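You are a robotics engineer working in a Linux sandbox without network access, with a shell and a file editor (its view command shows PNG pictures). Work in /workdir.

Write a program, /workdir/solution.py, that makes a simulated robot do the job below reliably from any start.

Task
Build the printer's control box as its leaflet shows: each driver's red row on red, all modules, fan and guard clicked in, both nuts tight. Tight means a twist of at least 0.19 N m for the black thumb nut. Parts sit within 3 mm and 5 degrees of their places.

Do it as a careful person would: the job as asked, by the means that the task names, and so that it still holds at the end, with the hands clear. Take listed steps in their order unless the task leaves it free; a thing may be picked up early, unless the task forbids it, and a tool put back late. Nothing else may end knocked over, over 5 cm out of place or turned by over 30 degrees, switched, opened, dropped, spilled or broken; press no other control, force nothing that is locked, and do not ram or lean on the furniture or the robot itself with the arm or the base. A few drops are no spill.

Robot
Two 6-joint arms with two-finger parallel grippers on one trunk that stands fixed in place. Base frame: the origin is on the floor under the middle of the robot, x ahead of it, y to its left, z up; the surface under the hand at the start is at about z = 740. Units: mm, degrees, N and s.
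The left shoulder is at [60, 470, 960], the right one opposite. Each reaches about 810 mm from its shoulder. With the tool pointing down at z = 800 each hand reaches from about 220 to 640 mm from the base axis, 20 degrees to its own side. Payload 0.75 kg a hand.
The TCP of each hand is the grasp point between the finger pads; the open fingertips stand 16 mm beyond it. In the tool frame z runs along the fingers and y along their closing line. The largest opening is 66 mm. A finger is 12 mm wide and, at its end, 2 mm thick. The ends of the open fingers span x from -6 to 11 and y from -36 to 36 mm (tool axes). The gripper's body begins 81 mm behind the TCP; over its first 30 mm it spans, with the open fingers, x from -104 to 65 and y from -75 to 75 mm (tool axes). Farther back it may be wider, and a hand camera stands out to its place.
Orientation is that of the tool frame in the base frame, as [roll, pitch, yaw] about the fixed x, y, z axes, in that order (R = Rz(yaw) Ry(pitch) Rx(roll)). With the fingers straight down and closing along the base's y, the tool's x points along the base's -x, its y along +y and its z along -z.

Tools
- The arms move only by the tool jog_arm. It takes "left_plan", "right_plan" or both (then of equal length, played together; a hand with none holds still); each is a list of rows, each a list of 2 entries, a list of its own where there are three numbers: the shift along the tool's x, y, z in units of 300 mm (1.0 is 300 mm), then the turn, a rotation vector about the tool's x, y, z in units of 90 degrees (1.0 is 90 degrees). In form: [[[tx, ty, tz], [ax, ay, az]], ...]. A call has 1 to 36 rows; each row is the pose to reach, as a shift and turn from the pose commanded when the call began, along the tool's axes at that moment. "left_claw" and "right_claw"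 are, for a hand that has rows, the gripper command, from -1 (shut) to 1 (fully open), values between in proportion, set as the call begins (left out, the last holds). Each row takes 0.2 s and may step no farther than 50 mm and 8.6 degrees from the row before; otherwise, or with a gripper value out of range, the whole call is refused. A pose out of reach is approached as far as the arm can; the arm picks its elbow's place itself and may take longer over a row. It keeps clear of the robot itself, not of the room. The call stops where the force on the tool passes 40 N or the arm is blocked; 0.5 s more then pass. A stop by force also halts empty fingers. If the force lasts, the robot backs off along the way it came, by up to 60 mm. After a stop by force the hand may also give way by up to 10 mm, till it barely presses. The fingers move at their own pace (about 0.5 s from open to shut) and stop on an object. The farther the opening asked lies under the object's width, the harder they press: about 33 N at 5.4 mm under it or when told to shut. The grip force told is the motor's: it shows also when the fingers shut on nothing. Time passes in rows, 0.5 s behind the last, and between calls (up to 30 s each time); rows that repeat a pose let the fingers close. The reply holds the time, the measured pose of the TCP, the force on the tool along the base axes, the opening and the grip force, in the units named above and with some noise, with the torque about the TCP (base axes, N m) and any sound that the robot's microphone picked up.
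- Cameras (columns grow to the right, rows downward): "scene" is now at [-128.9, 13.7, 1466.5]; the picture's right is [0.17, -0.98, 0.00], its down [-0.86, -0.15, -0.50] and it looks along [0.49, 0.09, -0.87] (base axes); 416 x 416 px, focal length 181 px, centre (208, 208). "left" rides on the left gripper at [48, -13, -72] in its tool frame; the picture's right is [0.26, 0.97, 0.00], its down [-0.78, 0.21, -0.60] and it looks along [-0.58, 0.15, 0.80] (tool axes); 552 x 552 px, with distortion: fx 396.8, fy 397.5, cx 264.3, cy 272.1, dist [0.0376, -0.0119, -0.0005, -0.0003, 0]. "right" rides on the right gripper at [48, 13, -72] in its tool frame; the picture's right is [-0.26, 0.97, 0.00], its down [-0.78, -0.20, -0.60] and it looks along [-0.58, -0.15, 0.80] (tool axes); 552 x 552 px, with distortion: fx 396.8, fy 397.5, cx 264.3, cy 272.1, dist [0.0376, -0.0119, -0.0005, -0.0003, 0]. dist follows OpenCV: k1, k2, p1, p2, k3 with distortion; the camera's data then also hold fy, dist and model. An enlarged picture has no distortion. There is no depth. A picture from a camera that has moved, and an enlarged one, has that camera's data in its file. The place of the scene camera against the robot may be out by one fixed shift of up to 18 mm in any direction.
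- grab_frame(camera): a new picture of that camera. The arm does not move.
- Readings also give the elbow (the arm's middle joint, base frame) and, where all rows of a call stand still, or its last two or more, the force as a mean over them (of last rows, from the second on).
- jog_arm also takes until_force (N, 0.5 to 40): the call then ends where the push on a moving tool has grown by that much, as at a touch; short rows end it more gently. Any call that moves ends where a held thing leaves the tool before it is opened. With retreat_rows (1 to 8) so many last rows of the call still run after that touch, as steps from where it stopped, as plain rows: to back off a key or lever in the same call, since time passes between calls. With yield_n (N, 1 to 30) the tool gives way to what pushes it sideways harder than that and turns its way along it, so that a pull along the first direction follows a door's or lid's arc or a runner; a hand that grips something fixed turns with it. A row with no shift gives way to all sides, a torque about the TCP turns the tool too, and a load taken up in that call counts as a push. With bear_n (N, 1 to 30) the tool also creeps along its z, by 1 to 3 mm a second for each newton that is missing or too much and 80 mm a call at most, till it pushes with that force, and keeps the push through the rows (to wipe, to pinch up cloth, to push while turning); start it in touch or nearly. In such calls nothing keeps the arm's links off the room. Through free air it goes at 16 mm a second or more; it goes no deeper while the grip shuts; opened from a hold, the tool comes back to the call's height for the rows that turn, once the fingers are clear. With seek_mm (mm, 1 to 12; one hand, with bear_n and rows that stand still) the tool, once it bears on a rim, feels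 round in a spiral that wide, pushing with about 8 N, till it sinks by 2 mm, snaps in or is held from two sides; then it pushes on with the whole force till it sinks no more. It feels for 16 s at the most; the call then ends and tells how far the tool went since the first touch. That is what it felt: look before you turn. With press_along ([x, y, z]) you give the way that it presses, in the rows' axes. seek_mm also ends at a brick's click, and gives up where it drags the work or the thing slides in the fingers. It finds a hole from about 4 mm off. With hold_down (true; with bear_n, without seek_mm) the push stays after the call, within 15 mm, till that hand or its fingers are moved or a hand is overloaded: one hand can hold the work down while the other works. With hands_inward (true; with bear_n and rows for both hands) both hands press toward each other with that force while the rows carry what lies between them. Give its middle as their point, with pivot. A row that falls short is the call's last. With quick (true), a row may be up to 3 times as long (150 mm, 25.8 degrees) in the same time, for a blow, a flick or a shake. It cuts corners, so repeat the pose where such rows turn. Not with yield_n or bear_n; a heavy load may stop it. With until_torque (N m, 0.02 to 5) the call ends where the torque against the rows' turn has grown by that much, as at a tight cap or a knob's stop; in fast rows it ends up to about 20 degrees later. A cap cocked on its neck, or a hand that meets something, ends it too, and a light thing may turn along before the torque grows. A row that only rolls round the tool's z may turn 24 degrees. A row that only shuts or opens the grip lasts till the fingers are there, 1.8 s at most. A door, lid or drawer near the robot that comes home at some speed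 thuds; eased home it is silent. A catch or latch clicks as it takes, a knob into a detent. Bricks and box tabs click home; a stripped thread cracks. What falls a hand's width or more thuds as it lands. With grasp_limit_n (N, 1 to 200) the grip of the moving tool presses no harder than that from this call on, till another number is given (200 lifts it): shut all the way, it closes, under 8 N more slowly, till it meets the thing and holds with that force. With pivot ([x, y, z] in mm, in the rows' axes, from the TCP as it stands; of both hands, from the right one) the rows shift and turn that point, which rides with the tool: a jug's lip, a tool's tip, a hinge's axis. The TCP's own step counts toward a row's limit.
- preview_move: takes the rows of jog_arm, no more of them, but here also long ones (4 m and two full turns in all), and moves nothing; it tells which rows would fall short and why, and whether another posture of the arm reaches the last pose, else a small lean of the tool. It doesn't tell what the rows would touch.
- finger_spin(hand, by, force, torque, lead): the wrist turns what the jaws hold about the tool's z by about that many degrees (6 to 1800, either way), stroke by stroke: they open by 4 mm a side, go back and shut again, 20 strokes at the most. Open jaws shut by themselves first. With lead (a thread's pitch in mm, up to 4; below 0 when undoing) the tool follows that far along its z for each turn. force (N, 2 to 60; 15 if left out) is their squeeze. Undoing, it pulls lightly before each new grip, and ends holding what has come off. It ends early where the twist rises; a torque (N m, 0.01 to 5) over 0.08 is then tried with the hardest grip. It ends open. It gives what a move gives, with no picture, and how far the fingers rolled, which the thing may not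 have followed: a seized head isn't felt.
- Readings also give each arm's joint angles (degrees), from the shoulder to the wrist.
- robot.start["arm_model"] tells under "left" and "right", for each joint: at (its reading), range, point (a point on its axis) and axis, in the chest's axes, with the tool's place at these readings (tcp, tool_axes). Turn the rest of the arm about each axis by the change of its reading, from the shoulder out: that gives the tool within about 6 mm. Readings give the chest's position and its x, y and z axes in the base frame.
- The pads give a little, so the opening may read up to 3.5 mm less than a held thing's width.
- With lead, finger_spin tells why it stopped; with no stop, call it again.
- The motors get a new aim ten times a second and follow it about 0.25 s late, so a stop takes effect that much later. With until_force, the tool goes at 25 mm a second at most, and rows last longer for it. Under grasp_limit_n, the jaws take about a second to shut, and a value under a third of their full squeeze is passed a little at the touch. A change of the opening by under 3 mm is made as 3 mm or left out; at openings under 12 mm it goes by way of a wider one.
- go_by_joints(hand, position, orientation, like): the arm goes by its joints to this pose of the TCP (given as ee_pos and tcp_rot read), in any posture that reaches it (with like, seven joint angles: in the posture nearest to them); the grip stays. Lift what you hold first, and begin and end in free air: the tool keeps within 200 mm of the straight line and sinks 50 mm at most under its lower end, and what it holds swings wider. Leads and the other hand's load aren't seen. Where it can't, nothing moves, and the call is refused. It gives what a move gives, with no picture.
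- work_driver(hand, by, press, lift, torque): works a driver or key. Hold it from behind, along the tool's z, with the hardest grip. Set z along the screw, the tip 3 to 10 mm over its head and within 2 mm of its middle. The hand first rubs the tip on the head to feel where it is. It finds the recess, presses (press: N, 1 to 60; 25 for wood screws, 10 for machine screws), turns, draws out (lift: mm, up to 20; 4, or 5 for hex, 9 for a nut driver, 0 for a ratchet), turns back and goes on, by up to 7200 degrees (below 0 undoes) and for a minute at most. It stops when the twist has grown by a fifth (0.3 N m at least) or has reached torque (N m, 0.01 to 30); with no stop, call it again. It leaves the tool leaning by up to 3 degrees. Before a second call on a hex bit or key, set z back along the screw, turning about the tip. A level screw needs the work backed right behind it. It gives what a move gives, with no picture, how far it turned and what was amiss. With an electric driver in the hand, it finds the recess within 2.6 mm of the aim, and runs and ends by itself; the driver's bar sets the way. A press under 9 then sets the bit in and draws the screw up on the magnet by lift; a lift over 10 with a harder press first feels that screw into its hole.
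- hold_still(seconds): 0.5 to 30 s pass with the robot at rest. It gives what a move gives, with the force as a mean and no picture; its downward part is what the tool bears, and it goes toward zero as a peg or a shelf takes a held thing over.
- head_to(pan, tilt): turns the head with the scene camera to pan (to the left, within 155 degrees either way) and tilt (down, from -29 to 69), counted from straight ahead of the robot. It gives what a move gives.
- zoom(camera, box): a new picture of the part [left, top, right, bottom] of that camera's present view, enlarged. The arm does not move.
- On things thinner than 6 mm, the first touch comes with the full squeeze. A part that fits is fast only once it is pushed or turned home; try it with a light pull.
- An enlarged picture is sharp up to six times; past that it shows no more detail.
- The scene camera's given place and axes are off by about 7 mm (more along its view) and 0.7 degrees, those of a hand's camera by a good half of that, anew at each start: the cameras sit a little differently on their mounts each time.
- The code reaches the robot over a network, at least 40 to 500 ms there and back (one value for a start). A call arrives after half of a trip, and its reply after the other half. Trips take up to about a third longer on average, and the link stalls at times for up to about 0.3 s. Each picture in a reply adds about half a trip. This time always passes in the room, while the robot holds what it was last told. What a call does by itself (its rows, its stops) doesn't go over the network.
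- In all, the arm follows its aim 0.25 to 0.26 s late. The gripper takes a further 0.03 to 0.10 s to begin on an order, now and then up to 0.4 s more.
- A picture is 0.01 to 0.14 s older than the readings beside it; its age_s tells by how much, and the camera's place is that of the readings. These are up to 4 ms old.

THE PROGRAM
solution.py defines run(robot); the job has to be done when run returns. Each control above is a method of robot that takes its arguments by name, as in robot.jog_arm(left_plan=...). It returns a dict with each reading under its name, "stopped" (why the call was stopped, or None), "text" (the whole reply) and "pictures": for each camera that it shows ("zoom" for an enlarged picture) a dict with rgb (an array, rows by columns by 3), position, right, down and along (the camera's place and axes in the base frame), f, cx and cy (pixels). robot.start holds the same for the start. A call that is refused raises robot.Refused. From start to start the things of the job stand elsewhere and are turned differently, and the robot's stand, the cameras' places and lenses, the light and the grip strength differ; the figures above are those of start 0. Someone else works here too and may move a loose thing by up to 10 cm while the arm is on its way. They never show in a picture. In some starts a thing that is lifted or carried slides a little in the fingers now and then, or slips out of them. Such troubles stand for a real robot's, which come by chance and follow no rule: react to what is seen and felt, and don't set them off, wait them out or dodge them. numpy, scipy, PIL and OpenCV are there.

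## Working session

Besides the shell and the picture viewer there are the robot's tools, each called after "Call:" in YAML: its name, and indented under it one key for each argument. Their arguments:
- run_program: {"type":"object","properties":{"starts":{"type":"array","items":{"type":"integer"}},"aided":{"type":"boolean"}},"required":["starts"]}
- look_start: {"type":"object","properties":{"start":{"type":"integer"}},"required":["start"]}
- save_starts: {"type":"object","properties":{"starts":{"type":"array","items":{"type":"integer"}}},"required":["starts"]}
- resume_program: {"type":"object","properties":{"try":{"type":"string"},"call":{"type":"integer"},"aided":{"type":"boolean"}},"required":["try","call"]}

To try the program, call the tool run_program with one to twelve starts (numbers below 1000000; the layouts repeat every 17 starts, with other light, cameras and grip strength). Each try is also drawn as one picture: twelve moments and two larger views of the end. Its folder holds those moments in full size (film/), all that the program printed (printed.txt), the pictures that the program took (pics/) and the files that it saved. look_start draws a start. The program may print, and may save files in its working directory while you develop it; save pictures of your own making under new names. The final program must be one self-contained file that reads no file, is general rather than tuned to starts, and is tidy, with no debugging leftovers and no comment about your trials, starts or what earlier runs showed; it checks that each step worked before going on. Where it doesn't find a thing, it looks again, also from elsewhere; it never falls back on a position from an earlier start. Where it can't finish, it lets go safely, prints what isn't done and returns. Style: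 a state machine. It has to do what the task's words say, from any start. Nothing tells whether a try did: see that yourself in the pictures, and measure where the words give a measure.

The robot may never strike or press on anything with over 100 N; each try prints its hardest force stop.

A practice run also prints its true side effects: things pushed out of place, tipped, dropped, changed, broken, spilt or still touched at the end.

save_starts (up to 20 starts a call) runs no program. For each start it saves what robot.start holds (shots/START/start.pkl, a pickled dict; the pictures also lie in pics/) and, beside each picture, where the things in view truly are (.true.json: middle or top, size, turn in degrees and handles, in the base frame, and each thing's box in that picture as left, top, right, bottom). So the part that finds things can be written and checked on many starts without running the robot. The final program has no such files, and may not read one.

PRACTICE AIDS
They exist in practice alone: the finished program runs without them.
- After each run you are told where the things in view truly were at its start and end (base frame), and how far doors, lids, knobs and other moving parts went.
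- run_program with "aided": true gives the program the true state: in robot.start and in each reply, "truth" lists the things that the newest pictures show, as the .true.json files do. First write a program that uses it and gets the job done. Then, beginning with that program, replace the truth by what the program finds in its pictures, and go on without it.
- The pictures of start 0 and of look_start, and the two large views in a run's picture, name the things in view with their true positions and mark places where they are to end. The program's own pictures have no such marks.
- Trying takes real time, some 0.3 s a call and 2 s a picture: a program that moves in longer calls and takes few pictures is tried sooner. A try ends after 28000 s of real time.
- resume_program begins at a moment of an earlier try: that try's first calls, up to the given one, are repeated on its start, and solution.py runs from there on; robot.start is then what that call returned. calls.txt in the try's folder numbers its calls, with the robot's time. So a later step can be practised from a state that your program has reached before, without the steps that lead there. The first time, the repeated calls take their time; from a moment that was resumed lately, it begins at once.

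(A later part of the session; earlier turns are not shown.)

```bash
cd /workdir; ./S 058_start34 | cut -c1-330; ./S 058_start44 | cut -c1-420; grep -h "^-- choose" runs/058_start34/log.txt | awk '{printf "%s ",$NF}'
```

```text
main board l tilt 0  | c90 m[-0.1 -0.2 -0.9] w[-0.9 -0.3 46.4] => 0.7 [-0.0 0.0 0.0 -0.0 0.0 -0.0]
driver 1 r tilt 27  | c121 m[-1.0 -1.7 -2.3] BACK c129 m[-0.1 0.3 -0.0] w[1.5 -1.3 1.7] <heard: snap> w[1.4 -0.8 0.7] => 0.8 [0.0 -0.3 0.6 0.4 -0.0 0.5]
driver 2 r tilt 15  | c154 m[-0.0 0.4 0.2] w[0.1 -0.2 2.1] w[0.1 0.0 1.9] <heard: snap> w[0.1 -0.0 0.9] => 0.8 [-0.0 -0.1 0.3 0.0 -0.2 0.6]
driver 3 r tilt 9  | c180 m[0.2 0.9 0.5] w[-0.1 -0.6 1.5] w[-0.2 -0.4 1.4] <heard: snap> w[-0.2 0.0 0.4] => 0.8 [-0.0 -0.1 0.3 0.0 0.0 0.1]
driver 4 r tilt 0  | c206 m[0.4 0.0 0.5] w[0.5 -1.4 1.8] <heard: snap> w[0.2 -0.9 0.4] => 0.8 [-0.0 0 0.1 0.0 -0.1 -0.1]
driver 5 r tilt 0  | c231 m[1.3 2.5 2.7] BACK c239 m[-0.1 0.9 -0.5] w[1.3 -0.9 0.6] w[1.2 -0.9 0.4] w[1.2 -0.8 0.3] <heard: snap> w[1.1 -0.4 -0.6] => 0.8 [-0.0 0.0 0.0 0.1 0.0 0.4]
heater relay r tilt 0  | c266 m[0.0 -0.6 -1.3] w[-0.8 0.6 5] w[-0.9 0.6 3.8] <heard: snap> w[-0.9 0.4 0.7] => 0.8 [0.0 -0.1 0.7 0.4 0.2 -0.0]
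heat sink r tilt 3  | c292 m[0.2 0.2 0.4] w[-0.2 0.4 0.4] w[-0.1 0.4 0.3] <heard: snap> w[0.1 0.1 -0.4] => 0.9 [0.0 -0.0 0 0.1 -0.2 0.7]
radio module r tilt 12  | c318 m[-0.9 -2.2 -2.5] BACK c326 m[-0.0 -0.1 -1.5] w[0.9 -0.1 4.5] w[0.8 -0.5 2.6] <heard: snap> w[0.9 -0.5 -0.4] => 0.8 [0.0 -0.6 -0.0 0.4 -0.4 0.4]
yellow fuse r tilt 0  | c352 m[-1.1 -0.3 -1.4] w[-0.0 -0.5 5.8] w[0.0 -0.4 5.3] w[0.4 -0.2 3.6] <heard: snap> w[0.5 -0.4 -0.0] => 0.9 [-0.0 -0.2 -1.0 0.4 0.1 0.0]
red fuse r tilt 0  | c379 m[0.4 -0 -1.1] w[0.4 -0.1 5.2] w[0.3 -0.1 3.5] <heard: snap> w[0.2 -0.2 -0.0] => 0.7 [0.0 0.0 0 0.0 -0.1 0.1]
left terminal block r tilt 12  | c405 m[-0.0 0.7 0.4] w[0.5 -0.8 0.6] <heard: snap> w[-0.3 -0.4 -0.9] => 0.5 [0.2 -0.0 0.7 1.2 -0.8 0.1]
right terminal block r tilt 3  | c430 m[-0.2 -1.5 -0.7] BACK c438 m[-0.4 -0.3 -0.8] w[-0.0 -0.5 0.6] <heard: snap> w[-0.5 -0.1 -0.6] => 0.6 [-0.0 0.0 -0.5 -0.0 0.1 0.1]
left sleeve r tilt 30  |
left sleeve r tilt 30  | c465 m[0.1 -0.2 0.4] w[1.1 0.3 44.9] => 0.7 [0.5 0.7 1.1 0.8 0.2 0.0]
right sleeve r tilt 36 stage  | c494 m[-0.9 -0.7 -1.1]
right sleeve l tilt 12  | c517 m[-1.3 0.4 0.0] BACK c525 m[-0.9 0.1 0.6] w[-0.5 -0.2 46.1] => 0.7 [-0.5 -0.0 -1.2 -1.2 -0.4 0]
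hood l tilt 12  | c557 m[-0.8 0.3 0.6] w[-2.3 0.2 4.8] => 0.6 [0.0 -0 -0 0 -0.0 0.0]
left nut r tilt 15 stage  | c584 m[-0.1 0.8 -0.5]
left nut l tilt 0  | c607 m[0.7 -1.1 0.2] w[-1.2 -0.4 6.1] w[-1.2 -0.6 6.1] RETRY BACK c618 m[0.3 -0.5 -0.1] w[-0.5 -0.1 6.5] w[-0.6 -0.0 6.4] RETRY BACK c629 m[0.4 -1.3 -0.1] w[-1.3 -1.3 6.5] w[-1.2 -1.2 6.4] RETRY BACK c640 m[-0.2 -0.2 -1.9] w[1.3 2.5 8.2] w[-0.1 0.7 6.8] RETRY BACK c651 m[-1 -0.0 -3.4] BACK c659 m[-1.2 -0.0 -

main board l tilt 0  | c90 m[-0.7 -0.2 -1.2] w[-0.6 -1.2 45.9] => 0.6 [-0.0 0.0 0.0 0 0.0 -0]
driver 1 r tilt 24  | c121 m[0.1 -0.2 -0.9] w[0.3 -0.2 1.6] w[-0.2 -0.0 1.8] w[-0.3 -0.0 1.8] <heard: snap> w[0.3 -0.1 0.8] => 0.8 [0.0 -0.4 0.8 0.6 -0.3 0.9]
driver 2 r tilt 15  | c148 m[-1.1 -1.7 -2.1] BACK c156 m[0.6 0.1 0.1] w[2.6 -1.2 2.3] RETRY BACK c166 m[-0.8 -0.4 -1.3] w[0.8 -0.4 2.1] w[0.4 -0.1 1.8] <heard: snap> w[0.5 -0.3 1.1] => 0.8 [-0.0 -0.0 0.3 0.2 0.1 0.8]
driver 3 r tilt 6  | c192 m[-0.4 -1.6 0.5] BACK c200 m[-0.3 0.0 -1.0] w[0.7 0.0 1.6] w[0 0.5 1.3] w[-0.0 0.7 1.3] <heard: snap> w[0.3 0.1 0.4] => 0.8 [-0.0 -0.0 0.4 0.2 0.0 0.7]
driver 4 r tilt 0  | c227 m[-0.8 -0.6 -1.6] BACK c235 m[-0.8 -0.7 -1.1] BACK c243 m[-0.0 -0.1 -0.3] w[-0.1 -0.7 0.7] w[-1.1 -0.3 0.5] <heard: snap> w[-0.7 -0.3 -0.3] => 0.8 [-0.0 -0.0 0.3 0.2 -0.0 0.4]
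driver 5 r tilt 0  | c269 m[-0.4 0.3 -0.6] w[1.3 -1.3 0.9] w[1.4 -1.3 0.8] w[1.4 -1.2 0.7] <heard: snap> w[1.0 -1.0 -0.4] => 0.8 [-0.1 -0.0 0.2 0.2 0.0 -0]
heater relay r tilt 0  | c296 m[0.1 -0.2 -2.2] w[-0.2 -0.2 4.7] <heard: snap> w[0.4 -0.7 1.3] => 0.8 [-0.0 -0.6 1.7 0.7 0.0 -0.1]
heat sink r tilt 3  | c321 m[-0.9 -1.1 -1.7] BACK c329 m[0.0 0.5 0.1] w[0.1 -0.7 0.5] <heard: snap> w[-0.2 -0.4 -0.1] => 0.8 [0.0 -0.0 0.1 0.1 0.1 -0.3]
radio module r tilt 15  | c354 m[-0.2 -1.3 -1.2] BACK c362 m[-0.2 0.5 -1.2] w[-0.3 0.0 4.9] <heard: snap> w[0.4 0.1 1.3] => 0.8 [-0.0 -0.6 1.3 0.5 -0.3 0.2]
yellow fuse r tilt 0  | c387 m[-0.5 0.3 -0.8] w[-0.7 0.5 5.6] w[-0.5 0.4 5.1] w[-0.8 0.5 3.2] <heard: snap> w[-0.5 0.3 -0.1] => 0.8 [0.0 0.0 0.5 0.5 -0.1 0.1]
red fuse r tilt 0  | c414 m[-0.1 -0.2 -0.7] w[0.2 -0.0 4.6] w[0.4 -0.2 2.9] <heard: snap> w[1.1 -0.7 -0.5] => 0.7 [-0 -0.2 0.2 0.4 0.0 0.4]
left terminal block r tilt 15  | c440 m[0.0 0.0 0.6] w[0.1 -0.3 0.2] <heard: snap> w[-0.1 -0.0 -0.8] => 0.5 [0.0 0.1 0.1 0.6 -0.2 0.0]
right terminal block r tilt 6  | c465 m[0.0 0.4 -0.5] w[-0.0 -1.2 0.9] <heard: snap> w[-0.3 -0.5 -0.4] => 0.6 [0.0 -0.0 -0.2 0.2 0.0 0]
left sleeve r tilt 30  | c490 m[0.0 -0.5 -0.0] w[0.0 -0.6 45.9] => 0.7 [0.3 0.8 0.0 0.8 0.1 -0]
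right sleeve r tilt 39 stage  | c519 m[-0.7 -0.8 -0.5]
right sleeve l tilt 6  | c542 m[-0.6 -1.0 0.9] BACK c550 m[0.1 -1.3 1.5] BACK c558 m[0.1 -0.8 1.3] w[-1.5 -1.3 42.0] => 0.4 [-0.1 -0.0 -0.3 -0.0 -0.3 -0]
hood l tilt 12  | SEARCH
hood l tilt 0  | {TROUBLE hood: it is not seen in the fingers} RECOVER c612 m[-0.1 -1.2 0.0] BACK c620 m[-0.7 0.2 -0.1] w[-1.8 0.6 5.5] => 0.5 [0.0 0.0 -0.0 0.0 -0.0 0.0]
left nut r tilt 15 stage  | c648 m[0.0 0.3 -0.8]
left nut l tilt 0  | c671 m[0.4 -1.8 -0.5] BACK c679 m[0.8 -2.0 -1.6] BACK c687 m[0.7 -1.5 -1.9] BACK c695 m[-0.8 -0.6 -3.1] w[-0.7 1.3 9.5] w[-0.8 2.1 9.4] RETRY BACK c706 m[0.3 -1.9 -1.5] BACK c714 m[0.7 -2.3 -2.0] BACK c722 m[0.7 -2.0 -2.2] BACK c730 m[-0.0 -1.7 -2.3] w[-1.6 0.0 8.7] w[-1.4 0.1 8.4] RETRY BACK c741 m[-0.0 -1.5 -2.0] w[-1.4 -0.9 8.4] w[-1.4 -0.9 8.3] RETRY BACK c756 m[-1.1 -0.0 -3.3] BACK c764 m[0.
@168s @245s @327s @390s @457s @515s @607s @681s @749s @842s @929s @1007s @1071s @1146s @1152s @1230s @1276s @1371s @1438s @1495s @2235s 
```

```bash
cd /workdir && wc -l src/*.py && cat B L S
```

```text
   89 src/a_geom.py
  115 src/b_shape.py
  144 src/c_models.py
  268 src/d_vision.py
   75 src/e_fingers.py
  303 src/f_arm.py
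   64 src/g_survey.py
   86 src/h_things.py
  256 src/i_bench.py
  392 src/j_job.py
 1792 total
#!/bin/bash
# B RUN CALL [extra python]  -> resume build ; B -> fresh build
cd /workdir
if [ -z "$1" ] || [ "$1" = "-" ]; then (cat src/*.py hooks.py; echo "$2"; echo "def run(robot):
    job=JOB[0]=Job(Counting(robot)); drive(job,job.begin,globals().get('UNTIL'))") > solution.py
else (cat src/*.py hooks.py; echo "RESUME=('$( [ -d runs/$1 ] && echo $1 || basename $(ls -d runs/$1*|tail -1))',$2)"; echo "$3"; cat x9.py) > solution.py; fi
python -c "import solution" && rm -f log.txt
#!/bin/bash
# show the log of the last (or given) run, squeezed
if [ -d "runs/$1" ] && [ -n "$1" ]; then d=runs/$1; else d=$(ls -d runs/${1:-}* | tail -1); fi
sed 's/  */ /g; s/\[ /[/g; s/ \]/]/g; s/\.\([] ]\)/\1/g' $d/log.txt
#!/bin/bash
# short summary of a run's log
./L $1 | awk '/^-- approach/{printf "\n%s |",substr($0,13)} /^-- back_off/{printf " BACK"} /^-- (recover|put_back|refind|search|retry|fetch)/{printf " %s",toupper($2)} /TROUBLE/{printf " {%s}",$0} /close_in/{match($0,/miss \[[^]]*\]/); printf " %s m%s",$1,substr($0,RSTART+5,RLENGTH-5)} /^-- (lower|back_off)/{match(last,/proud \[[^]]*\]/); if(!w) printf " e%s",substr(last,RSTART+6,RLENGTH-6)} /proud/{last=$0; w=/wiggle|close_in/} /wiggle/{match($0,/proud \[[^]]*\]/); printf " w%s",substr($0,RSTART+6,RLENGTH-6)} /heard|stopped/{sub(/^ *<[0-9]+ [a-z_]+> /,""); printf " <%s>",substr($0,1,60); h=1} / bear /{if(h){match($0,/proud.*\] gap/); printf " %s",substr($0,RSTART+6,RLENGTH-10)}; h=0} / release doubt/{match($0,/share.*\]/); printf " => %s",substr($0,RSTART+6,RLENGTH-6)} END{print ""}' | sed -E 's/(\.[0-9])[0-9]/\1/g; s/moved //'
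```

```bash
cd /workdir && cat src/j_job.py
```

```text
# ---------------------------------------------------------------- the job: each state returns the next one

STROKE, TIGHT = 150.0, 0.36


class Job(Bench):

    def __init__(self, robot):
        super().__init__(robot)
        self.part, self.arm, self.place = self.board, self.left, None
        self.visits, self.blind, self.quitting = collections.Counter(), False, False

    def advance(self, state):
        """Run one state, and give the next."""
        self.visits[self.part, state] += 1
        try:
            if self.visits[self.part, state] > 24 and not self.quitting:
                raise Hopeless(f'the {self.part.name} has had too many tries')
            return state()
        except (Trouble, self.robot.Refused) as trouble:
            print(f'{self.part.name}: {trouble}')
            if self.quitting:
                return self.report if state == self.finish else self.finish
            return self.begin if state == self.begin else self.recover
        except Hopeless as reason:
            print(f'Giving up: {reason}.')
            return self.finish if self.quitting else self.give_up

    def begin(self):
        for arm in self.arms:
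            arm.go_home()
        self.robot.head_to(pan=0, tilt=48)
        self.survey([self.hood, self.holder, self.plate, self.board, self.strip, self.fan, self.guard, *self.nuts])
        self.calibrate()
        return self.choose

    def choose(self):
        """Take up the leaflet's next part, and settle how to handle it."""
        if self.quitting or self.guard.fitted:
            return self.finish
        part = self.part = next(part for part in self.parts if not part.fitted)
        self.level()
        way = self.plan(part, part.place, 0 if part in self.nuts else 45 if part in self.modules else 30)
        if way is NO_WAY and part not in self.modules:
            way = self.plan_stage(part)
        if way is NO_WAY and part.base is None:
            way = self.plan_fetch(part)
        if way is NO_WAY:
            raise Hopeless(f'the {part.name} is out of reach')
        _, self.arm, self.grip, self.place, self.turn = way
        self.misses, self.failures, self.blind, self.arm.clicked = 0, 0, False, False
        self.park(self.right if self.arm is self.left else self.left)
        return self.preview if part in self.wide and self.place is part.place else self.approach

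    def preview(self):
        """Measure the seat of a wide part now, since the part will hide it."""
        arm = self.arm
        self.travel(arm, raised(self.part.place.pose @ spin(self.turn) @ self.grip, 100), claw=66)
        self.missing = self.plate
        return self.approach if self.look(arm.picture(), self.plate, 10) else self.search

    def approach(self):
        """Bring the open fingers over the part."""
        arm, part = self.arm, self.part
        sight = self.missing = part if part.base in (None, self.rest) else part.base
        depth, planned, guessed = part.top - part.floor, part.pose, not part.root.measured
        self.travel(arm, arm.vantage(raised(part.pose @ self.grip, depth), part.pose[:3, 3]), claw=part.opening if self.place else 66)
        if not self.look(arm.picture(), sight, 20):
            return self.search
        if norm(between(planned, part.pose)[:2]) > 12 or guessed and arm.spare(part.pose @ self.grip) < 10:
            return self.choose
        arm.hover(raised(part.pose @ self.grip, depth - 8))
        if not self.look(arm.picture(), sight, 3):
            return self.search
        return self.grasp if self.place else self.fetch

    def close_on(self):
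        """Come down round the part, and shut the fingers."""
        arm, part = self.arm, self.part
        target, depth = part.pose @ self.grip, part.top - part.floor
        for height, side in ((depth + 3, 9), (depth / 2, 4), (0, 0)):
            arm.slide(arm.miss(raised(arm.slant(target, side), height - side), TIP))
        arm.rest(claw=0)

    def fetch(self):
        """Drag a part nearer that lies too far off for a good grip."""
        arm, part = self.arm, self.part
        self.close_on()
        if arm.gap > part.width / 2:
            pull = shift(*45 * unit((arm.shoulder - part.pose[:3, 3]) * (1, 1, 0)))
            arm.move(raised(pull @ arm.tool, 2), pace=6, free=False)
            part.found_at(pull @ part.pose)
            arm.rest()
        arm.claw(66)
        arm.move(raised(arm.tool, 45), pace=12)
        return self.search

    def search(self):
        """Look again, with the head camera, for what is not where it was."""
        for arm in self.arms:
            self.park(arm)
        self.survey([self.missing])
        return self.retake if self.part.turned else self.carry if self.part.base is self.arm else self.choose

    def holding(self):
        """Whether the fingers are shut on a part that is free to be carried."""
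        return self.part.base is self.arm and self.arm.gap > 2.5 and not self.part.turned

    def clear_seat(self):
        """Lift the held part off whatever it was being put on."""
        near = self.place and norm(self.proud()[:2]) < 15
        self.arm.rest()
        self.arm.move(raised(self.arm.tool, max(self.place.entry - self.proud()[2], 0) + 18 if near else 20), pace=8)

    def recover(self):
        """Get clear after a trouble, and find out whether the part is still in the fingers."""
        arm, part = self.arm, self.part
        arm.rest()
        if self.holding():
            self.clear_seat()
            return self.carry if self.look_in_hand(arm.picture(), part) else self.set_down
        arm.claw(part.opening)
        arm.move(raised(arm.tool, 45), pace=12)
        if part.turned:
            return self.regrip
        return self.refind if part.base is arm else self.choose

    def set_down(self):
        """Put the held part down by feel, however it lies in the fingers."""
        way = NO_WAY if self.part in self.wide else self.plan_rest(self.part)
        self.place, self.turn = (self.part.source, 0) if way is NO_WAY else (way.place, way.turn)
        self.failures, self.blind = 0, True
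        return self.carry

    def refind(self):
        raise Hopeless(f'the {self.part.name} is lost')

    def grasp(self):
        arm, part = self.arm, self.part
        self.close_on()
        if abs(arm.gap + 1 - part.width) > 3:
            raise Trouble('the fingers did not close on it')
        held = inv(arm.tool) @ part.pose
        part.source = Place(self.holder, part.local, part.place.entry) if part.base is self.holder else Place(None, part.pose)
        part.put(arm, shift(y=-apply(held, (*part.centre, part.floor))[1]) @ held)
        part.gripped, part.likeness = part.local, 0.0
        arm.move(raised(arm.tool, 25), pace=8)
        self.check()
        return self.carry

    def target(self):
        """The tool's pose that has the held part just over where it first meets its seat.  Each failure tries another spot."""
        aside = rot((0, 0, 137.5 * self.failures)) @ (1.1 * np.sqrt(max(self.failures - 1, 0)), 0, self.place.entry - 0.3)
        return self.place.pose @ shift(*aside) @ spin(self.turn) @ inv(self.part.local)

    def point(self):
        """Where the held part meets its seat, in the tool frame."""
        return apply(self.part.local, (0, 0, -self.place.entry * (self.part in self.modules)))

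    def proud(self):
        """How far the part is from its seat, in the seat's axes."""
        return (inv(self.place.pose) @ self.part.pose)[:3, 3]

    def aside(self):
        """How far the part is beside the spot that it was aimed at."""
        return norm(self.arm.miss(self.target(), self.point())[:2])

    def askew(self):
        return tilt_of(inv(self.place.pose) @ self.part.pose)

    def awkward(self):
        """Whether the part has shifted so far in the fingers that it needs a new grip."""
        arm, part = self.arm, self.part
        tool, shifted = raised(self.target(), -self.place.entry), tilt_of(self.grip @ part.local)
        return self.place is part.place and (arm.spare(tool) < -6 or arm.bend(tool) < 2 or shifted > (7 if part in self.wide else 25))

    def check(self):
        """Measure how the part lies in the fingers.  Gives the picture."""
        pic = self.arm.picture()
        if not (self.look_in_hand(pic, self.part) or self.blind):
            raise Trouble('it is not seen in the fingers')
        return pic

    def see_seat(self, pic, doubt):
        """Measure the seat, unless the part hides it.  Tells whether all is well."""
        self.missing = self.plate if self.part in self.sleeves else self.place.home
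        return self.part in self.wide or self.place.home is None or self.look(pic, self.missing, doubt)

    def carry(self):
        if self.awkward():
            return self.put_back
        if self.place.home is None:
            self.travel(self.arm, raised(self.target(), 50))
            return self.offer
        seat, home = self.place.pose[:3, 3], self.place.home.pose[:3, 3]
        self.travel(self.arm, self.arm.vantage(self.target(), seat, (seat + home) / 2))
        return self.offer if self.see_seat(self.check(), 10) else self.search

    def put_back(self):
        """Take the part back to where it came from, for a new grip."""
        if self.part in self.sleeves:
            return self.set_down
        self.place, self.turn, self.failures = self.part.source, 0, 0
        return self.carry

    def offer(self):
        """Line the part up over its seat."""
        arm, part = self.arm, self.part
        arm.hover(self.target(), self.place.entry)
        pic = self.check()
        if apply(inv(arm.tool), self.place.pose[:3, 3])[0] < 35 and not self.see_seat(pic, 2):
            return self.carry
        miss = arm.close_in(self.target(), self.point(), self.place.entry)
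        if not self.place.entry:
            return self.lower
        if miss > (1.3 if part in self.snaps else 1.0) + 0.1 * self.misses:
            self.misses += 1
            return self.back_off
        return self.screw if part in self.nuts else self.press if part in self.snaps and self.place is part.place else self.enter

    def retry(self):
        self.failures, self.misses = self.failures + 1, 0
        if self.failures > 10:
            raise Hopeless(f'the {self.part.name} does not go in')
        return self.back_off

    def back_off(self):
        self.clear_seat()
        return self.put_back if self.awkward() else self.offer

    def enter(self):
        """Stir the part under a slowly growing push till its holes drop over the studs."""
        wide, entry = self.part in self.wide, self.place.entry
        for _ in range(2):
            self.arm.wiggle(3.5, self.point(), 1.1, 1.0 if wide else 0.4, 30, 26)
            if self.proud()[2] < entry - 2.5:
                self.look_in_hand(self.arm.picture(), self.part)
                seen = inv(self.place.pose) @ self.part.pose
                if seen[2, 3] + wide * STUD_X * abs(seen[2, 0]) < entry - 3.5 and self.aside() < 3.5:
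                    return self.lower
            if self.askew() > 2.5 or self.aside() > 3.5:
                break
        return self.retry

    def lower(self):
        arm, part = self.arm, self.part
        while self.proud()[2] > 2.5:
            before = self.proud()[2]
            arm.slide(-min(before - 0.5, 14) * UP, 4)
            if before - self.proud()[2] < 0.5 and arm.force[2] > 9:
                if not self.place.entry:
                    break
                return self.retry
        if self.place.entry:
            self.look_in_hand(arm.picture(), part)
            if self.aside() > 5 or self.askew() > 6:
                return self.retry
        if self.place is self.board.place:
            return self.pull
        arm.slide(-2.5 * UP)
        return self.release

    def press(self):
        """Stir the part into its socket, under a growing push, till it snaps home."""
        arm = self.arm
        arm.clicked = False
        arm.slide(-1.5 * UP)
        for force in (8, 12, 16, 20, 24, 28):
            arm.wiggle(force, self.point(), 1.2, 0.6)
            if arm.clicked:
                return self.release
            if self.aside() > 2.6:
                break
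        return self.retry

    def pull(self):
        """Pull the plate, by the board on its studs, to where both hands reach all of it."""
        arm = self.arm
        self.plate.found_at(self.board.pose @ inv(self.place.seat))
        arm.move(shift(*(self.site() - self.plate.pose)[:2, 3]) @ arm.tool, pace=10, free=False)
        self.plate.found_at(self.board.pose @ inv(self.place.seat))
        return self.release

    def screw(self):
        """Stir the nut on the tip of its stud till it drops over it."""
        self.arm.slide(-1.0 * UP)
        for width in (1.1, 2.0):
            self.arm.wiggle(4, self.point(), width, 0.4, 30)
            sunk = self.place.entry - self.proud()[2]
            if sunk > 1.5:
                break
        return self.spin_down if 1.0 - 0.25 * self.failures < sunk < 4.5 and self.aside() < 3.5 else self.retry

    def spin_down(self):
        """Turn the nut as far as the wrist goes, and tighten it once it meets the roof."""
        arm, nut = self.arm, self.part
        start, nut.turned = arm.wound - nut.turned, max(nut.turned, 1)
        if not arm.roll(STROKE - arm.wound, 10, (STROKE - arm.wound) / 250, until_torque=0.12):
            for _ in range(8):
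                arm.roll(2, 1.1)
                if arm.twist > TIGHT and arm.wound - start > 3.5 * 360:
                    return self.release
                if arm.twist > 1.5 * TIGHT:
                    raise Trouble('it binds on its thread')
        nut.turned = arm.wound - start
        if nut.turned > 10 * 360:
            raise Hopeless(f'the {nut.name} does not get tight')
        return self.spin_down if arm.wound < STROKE - 30 else self.regrip

    def regrip(self):
        """Let go of the nut, and turn the wrist back."""
        arm, nut = self.arm, self.part
        arm.rest()
        arm.claw(52)
        nut.put(self.hood, raised(self.place.seat, max(self.place.entry - 1.8 - nut.turned / 360, 0)))
        arm.roll(-STROKE - arm.wound, 22)
        self.misses = 0
        return self.retake

    def retake(self):
        """Take the nut again, with its middle on the wrist's axis."""
        arm, nut = self.arm, self.part
        grip = raised(nut.grip(arm.bearing(nut.pose[:3, 3]) + STROKE - yaw_of(nut.pose), 0), 2.5)
        if norm(arm.miss(self.place.pose @ grip, TIP)) > 70:
            self.travel(arm, raised(self.place.pose @ grip, 60), claw=52)
        arm.hover(self.place.pose @ grip)
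        pic, self.missing = arm.picture(), self.hood
        placed = self.look(pic, self.hood, 4) or self.look(pic, self.hood, 20)
        T, share = locate(pic, [(nut.shape, nut.pose)] + self.scenery(nut), 4, (2, 2, 1, 0.5, 0.5, 0.1))
        off = between(nut.pose, T)[:2]
        if share < ENOUGH or norm(off) > 3:
            return self.refind if placed else self.search
        if arm.close_in(shift(*off) @ self.place.pose @ grip, TIP) > 1.4 + 0.3 * self.misses:
            self.misses += 1
            return self.retake
        arm.rest(claw=0, lean=0.7)
        if abs(arm.gap + 1 - nut.width) > 3:
            raise Trouble('the fingers did not close on it')
        nut.put(arm, inv(arm.tool) @ T)
        return self.spin_down

    def release(self):
        """Let go, and see that the part sits where it should."""
        arm, part, place = self.arm, self.part, self.place
        clicked = arm.clicked
        arm.rest(lean=1.0 * clicked)
        if clicked and not arm.clicked:
            return self.press
        arm.claw(part.opening)
        if place is not part.place:
            part.put(place.home, place.seat if place.home else part.pose)
            part.stand = place.pose[2, 3] - TABLE
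            arm.move(raised(arm.tool, 45), pace=12)
            return self.choose
        part.put(place.home, place.seat)
        arm.move(raised(arm.tool, 30), arm.vantage(raised(arm.tool, -20), part.pose[:3, 3]), pace=15)
        pic = arm.picture()
        self.look(pic, part if part in self.wide else place.home, 25 if part is self.board else 6)
        T, share = locate(pic, [(part.shape, part.pose)] + self.scenery(part), 2, (0.5, 0.5, 3, 1, 1, 1))
        if share < 0.6 * ENOUGH:
            return self.refind
        part.fitted = arm.clicked == clicked and (inv(part.pose) @ T)[2, 3] < 3
        return self.choose

    def give_up(self):
        self.quitting = True
        if not self.holding():
            return self.finish
        self.clear_seat()
        return self.set_down

    def finish(self):
        """Open the hands and take them away."""
        for arm in self.arms:
            if arm.gap < self.part.opening - 3:
                arm.rest()
                arm.claw(self.part.opening)
            self.park(arm)
        return self.report

    def report(self):
        left = [part.name for part in self.parts if not part.fitted]
        print('Not done: ' + ', '.join(left) + '.' if left else 'The control box is built.')


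def run(robot):
    job = Job(robot)
    state = job.begin
    while state:
        state = job.advance(state)
```

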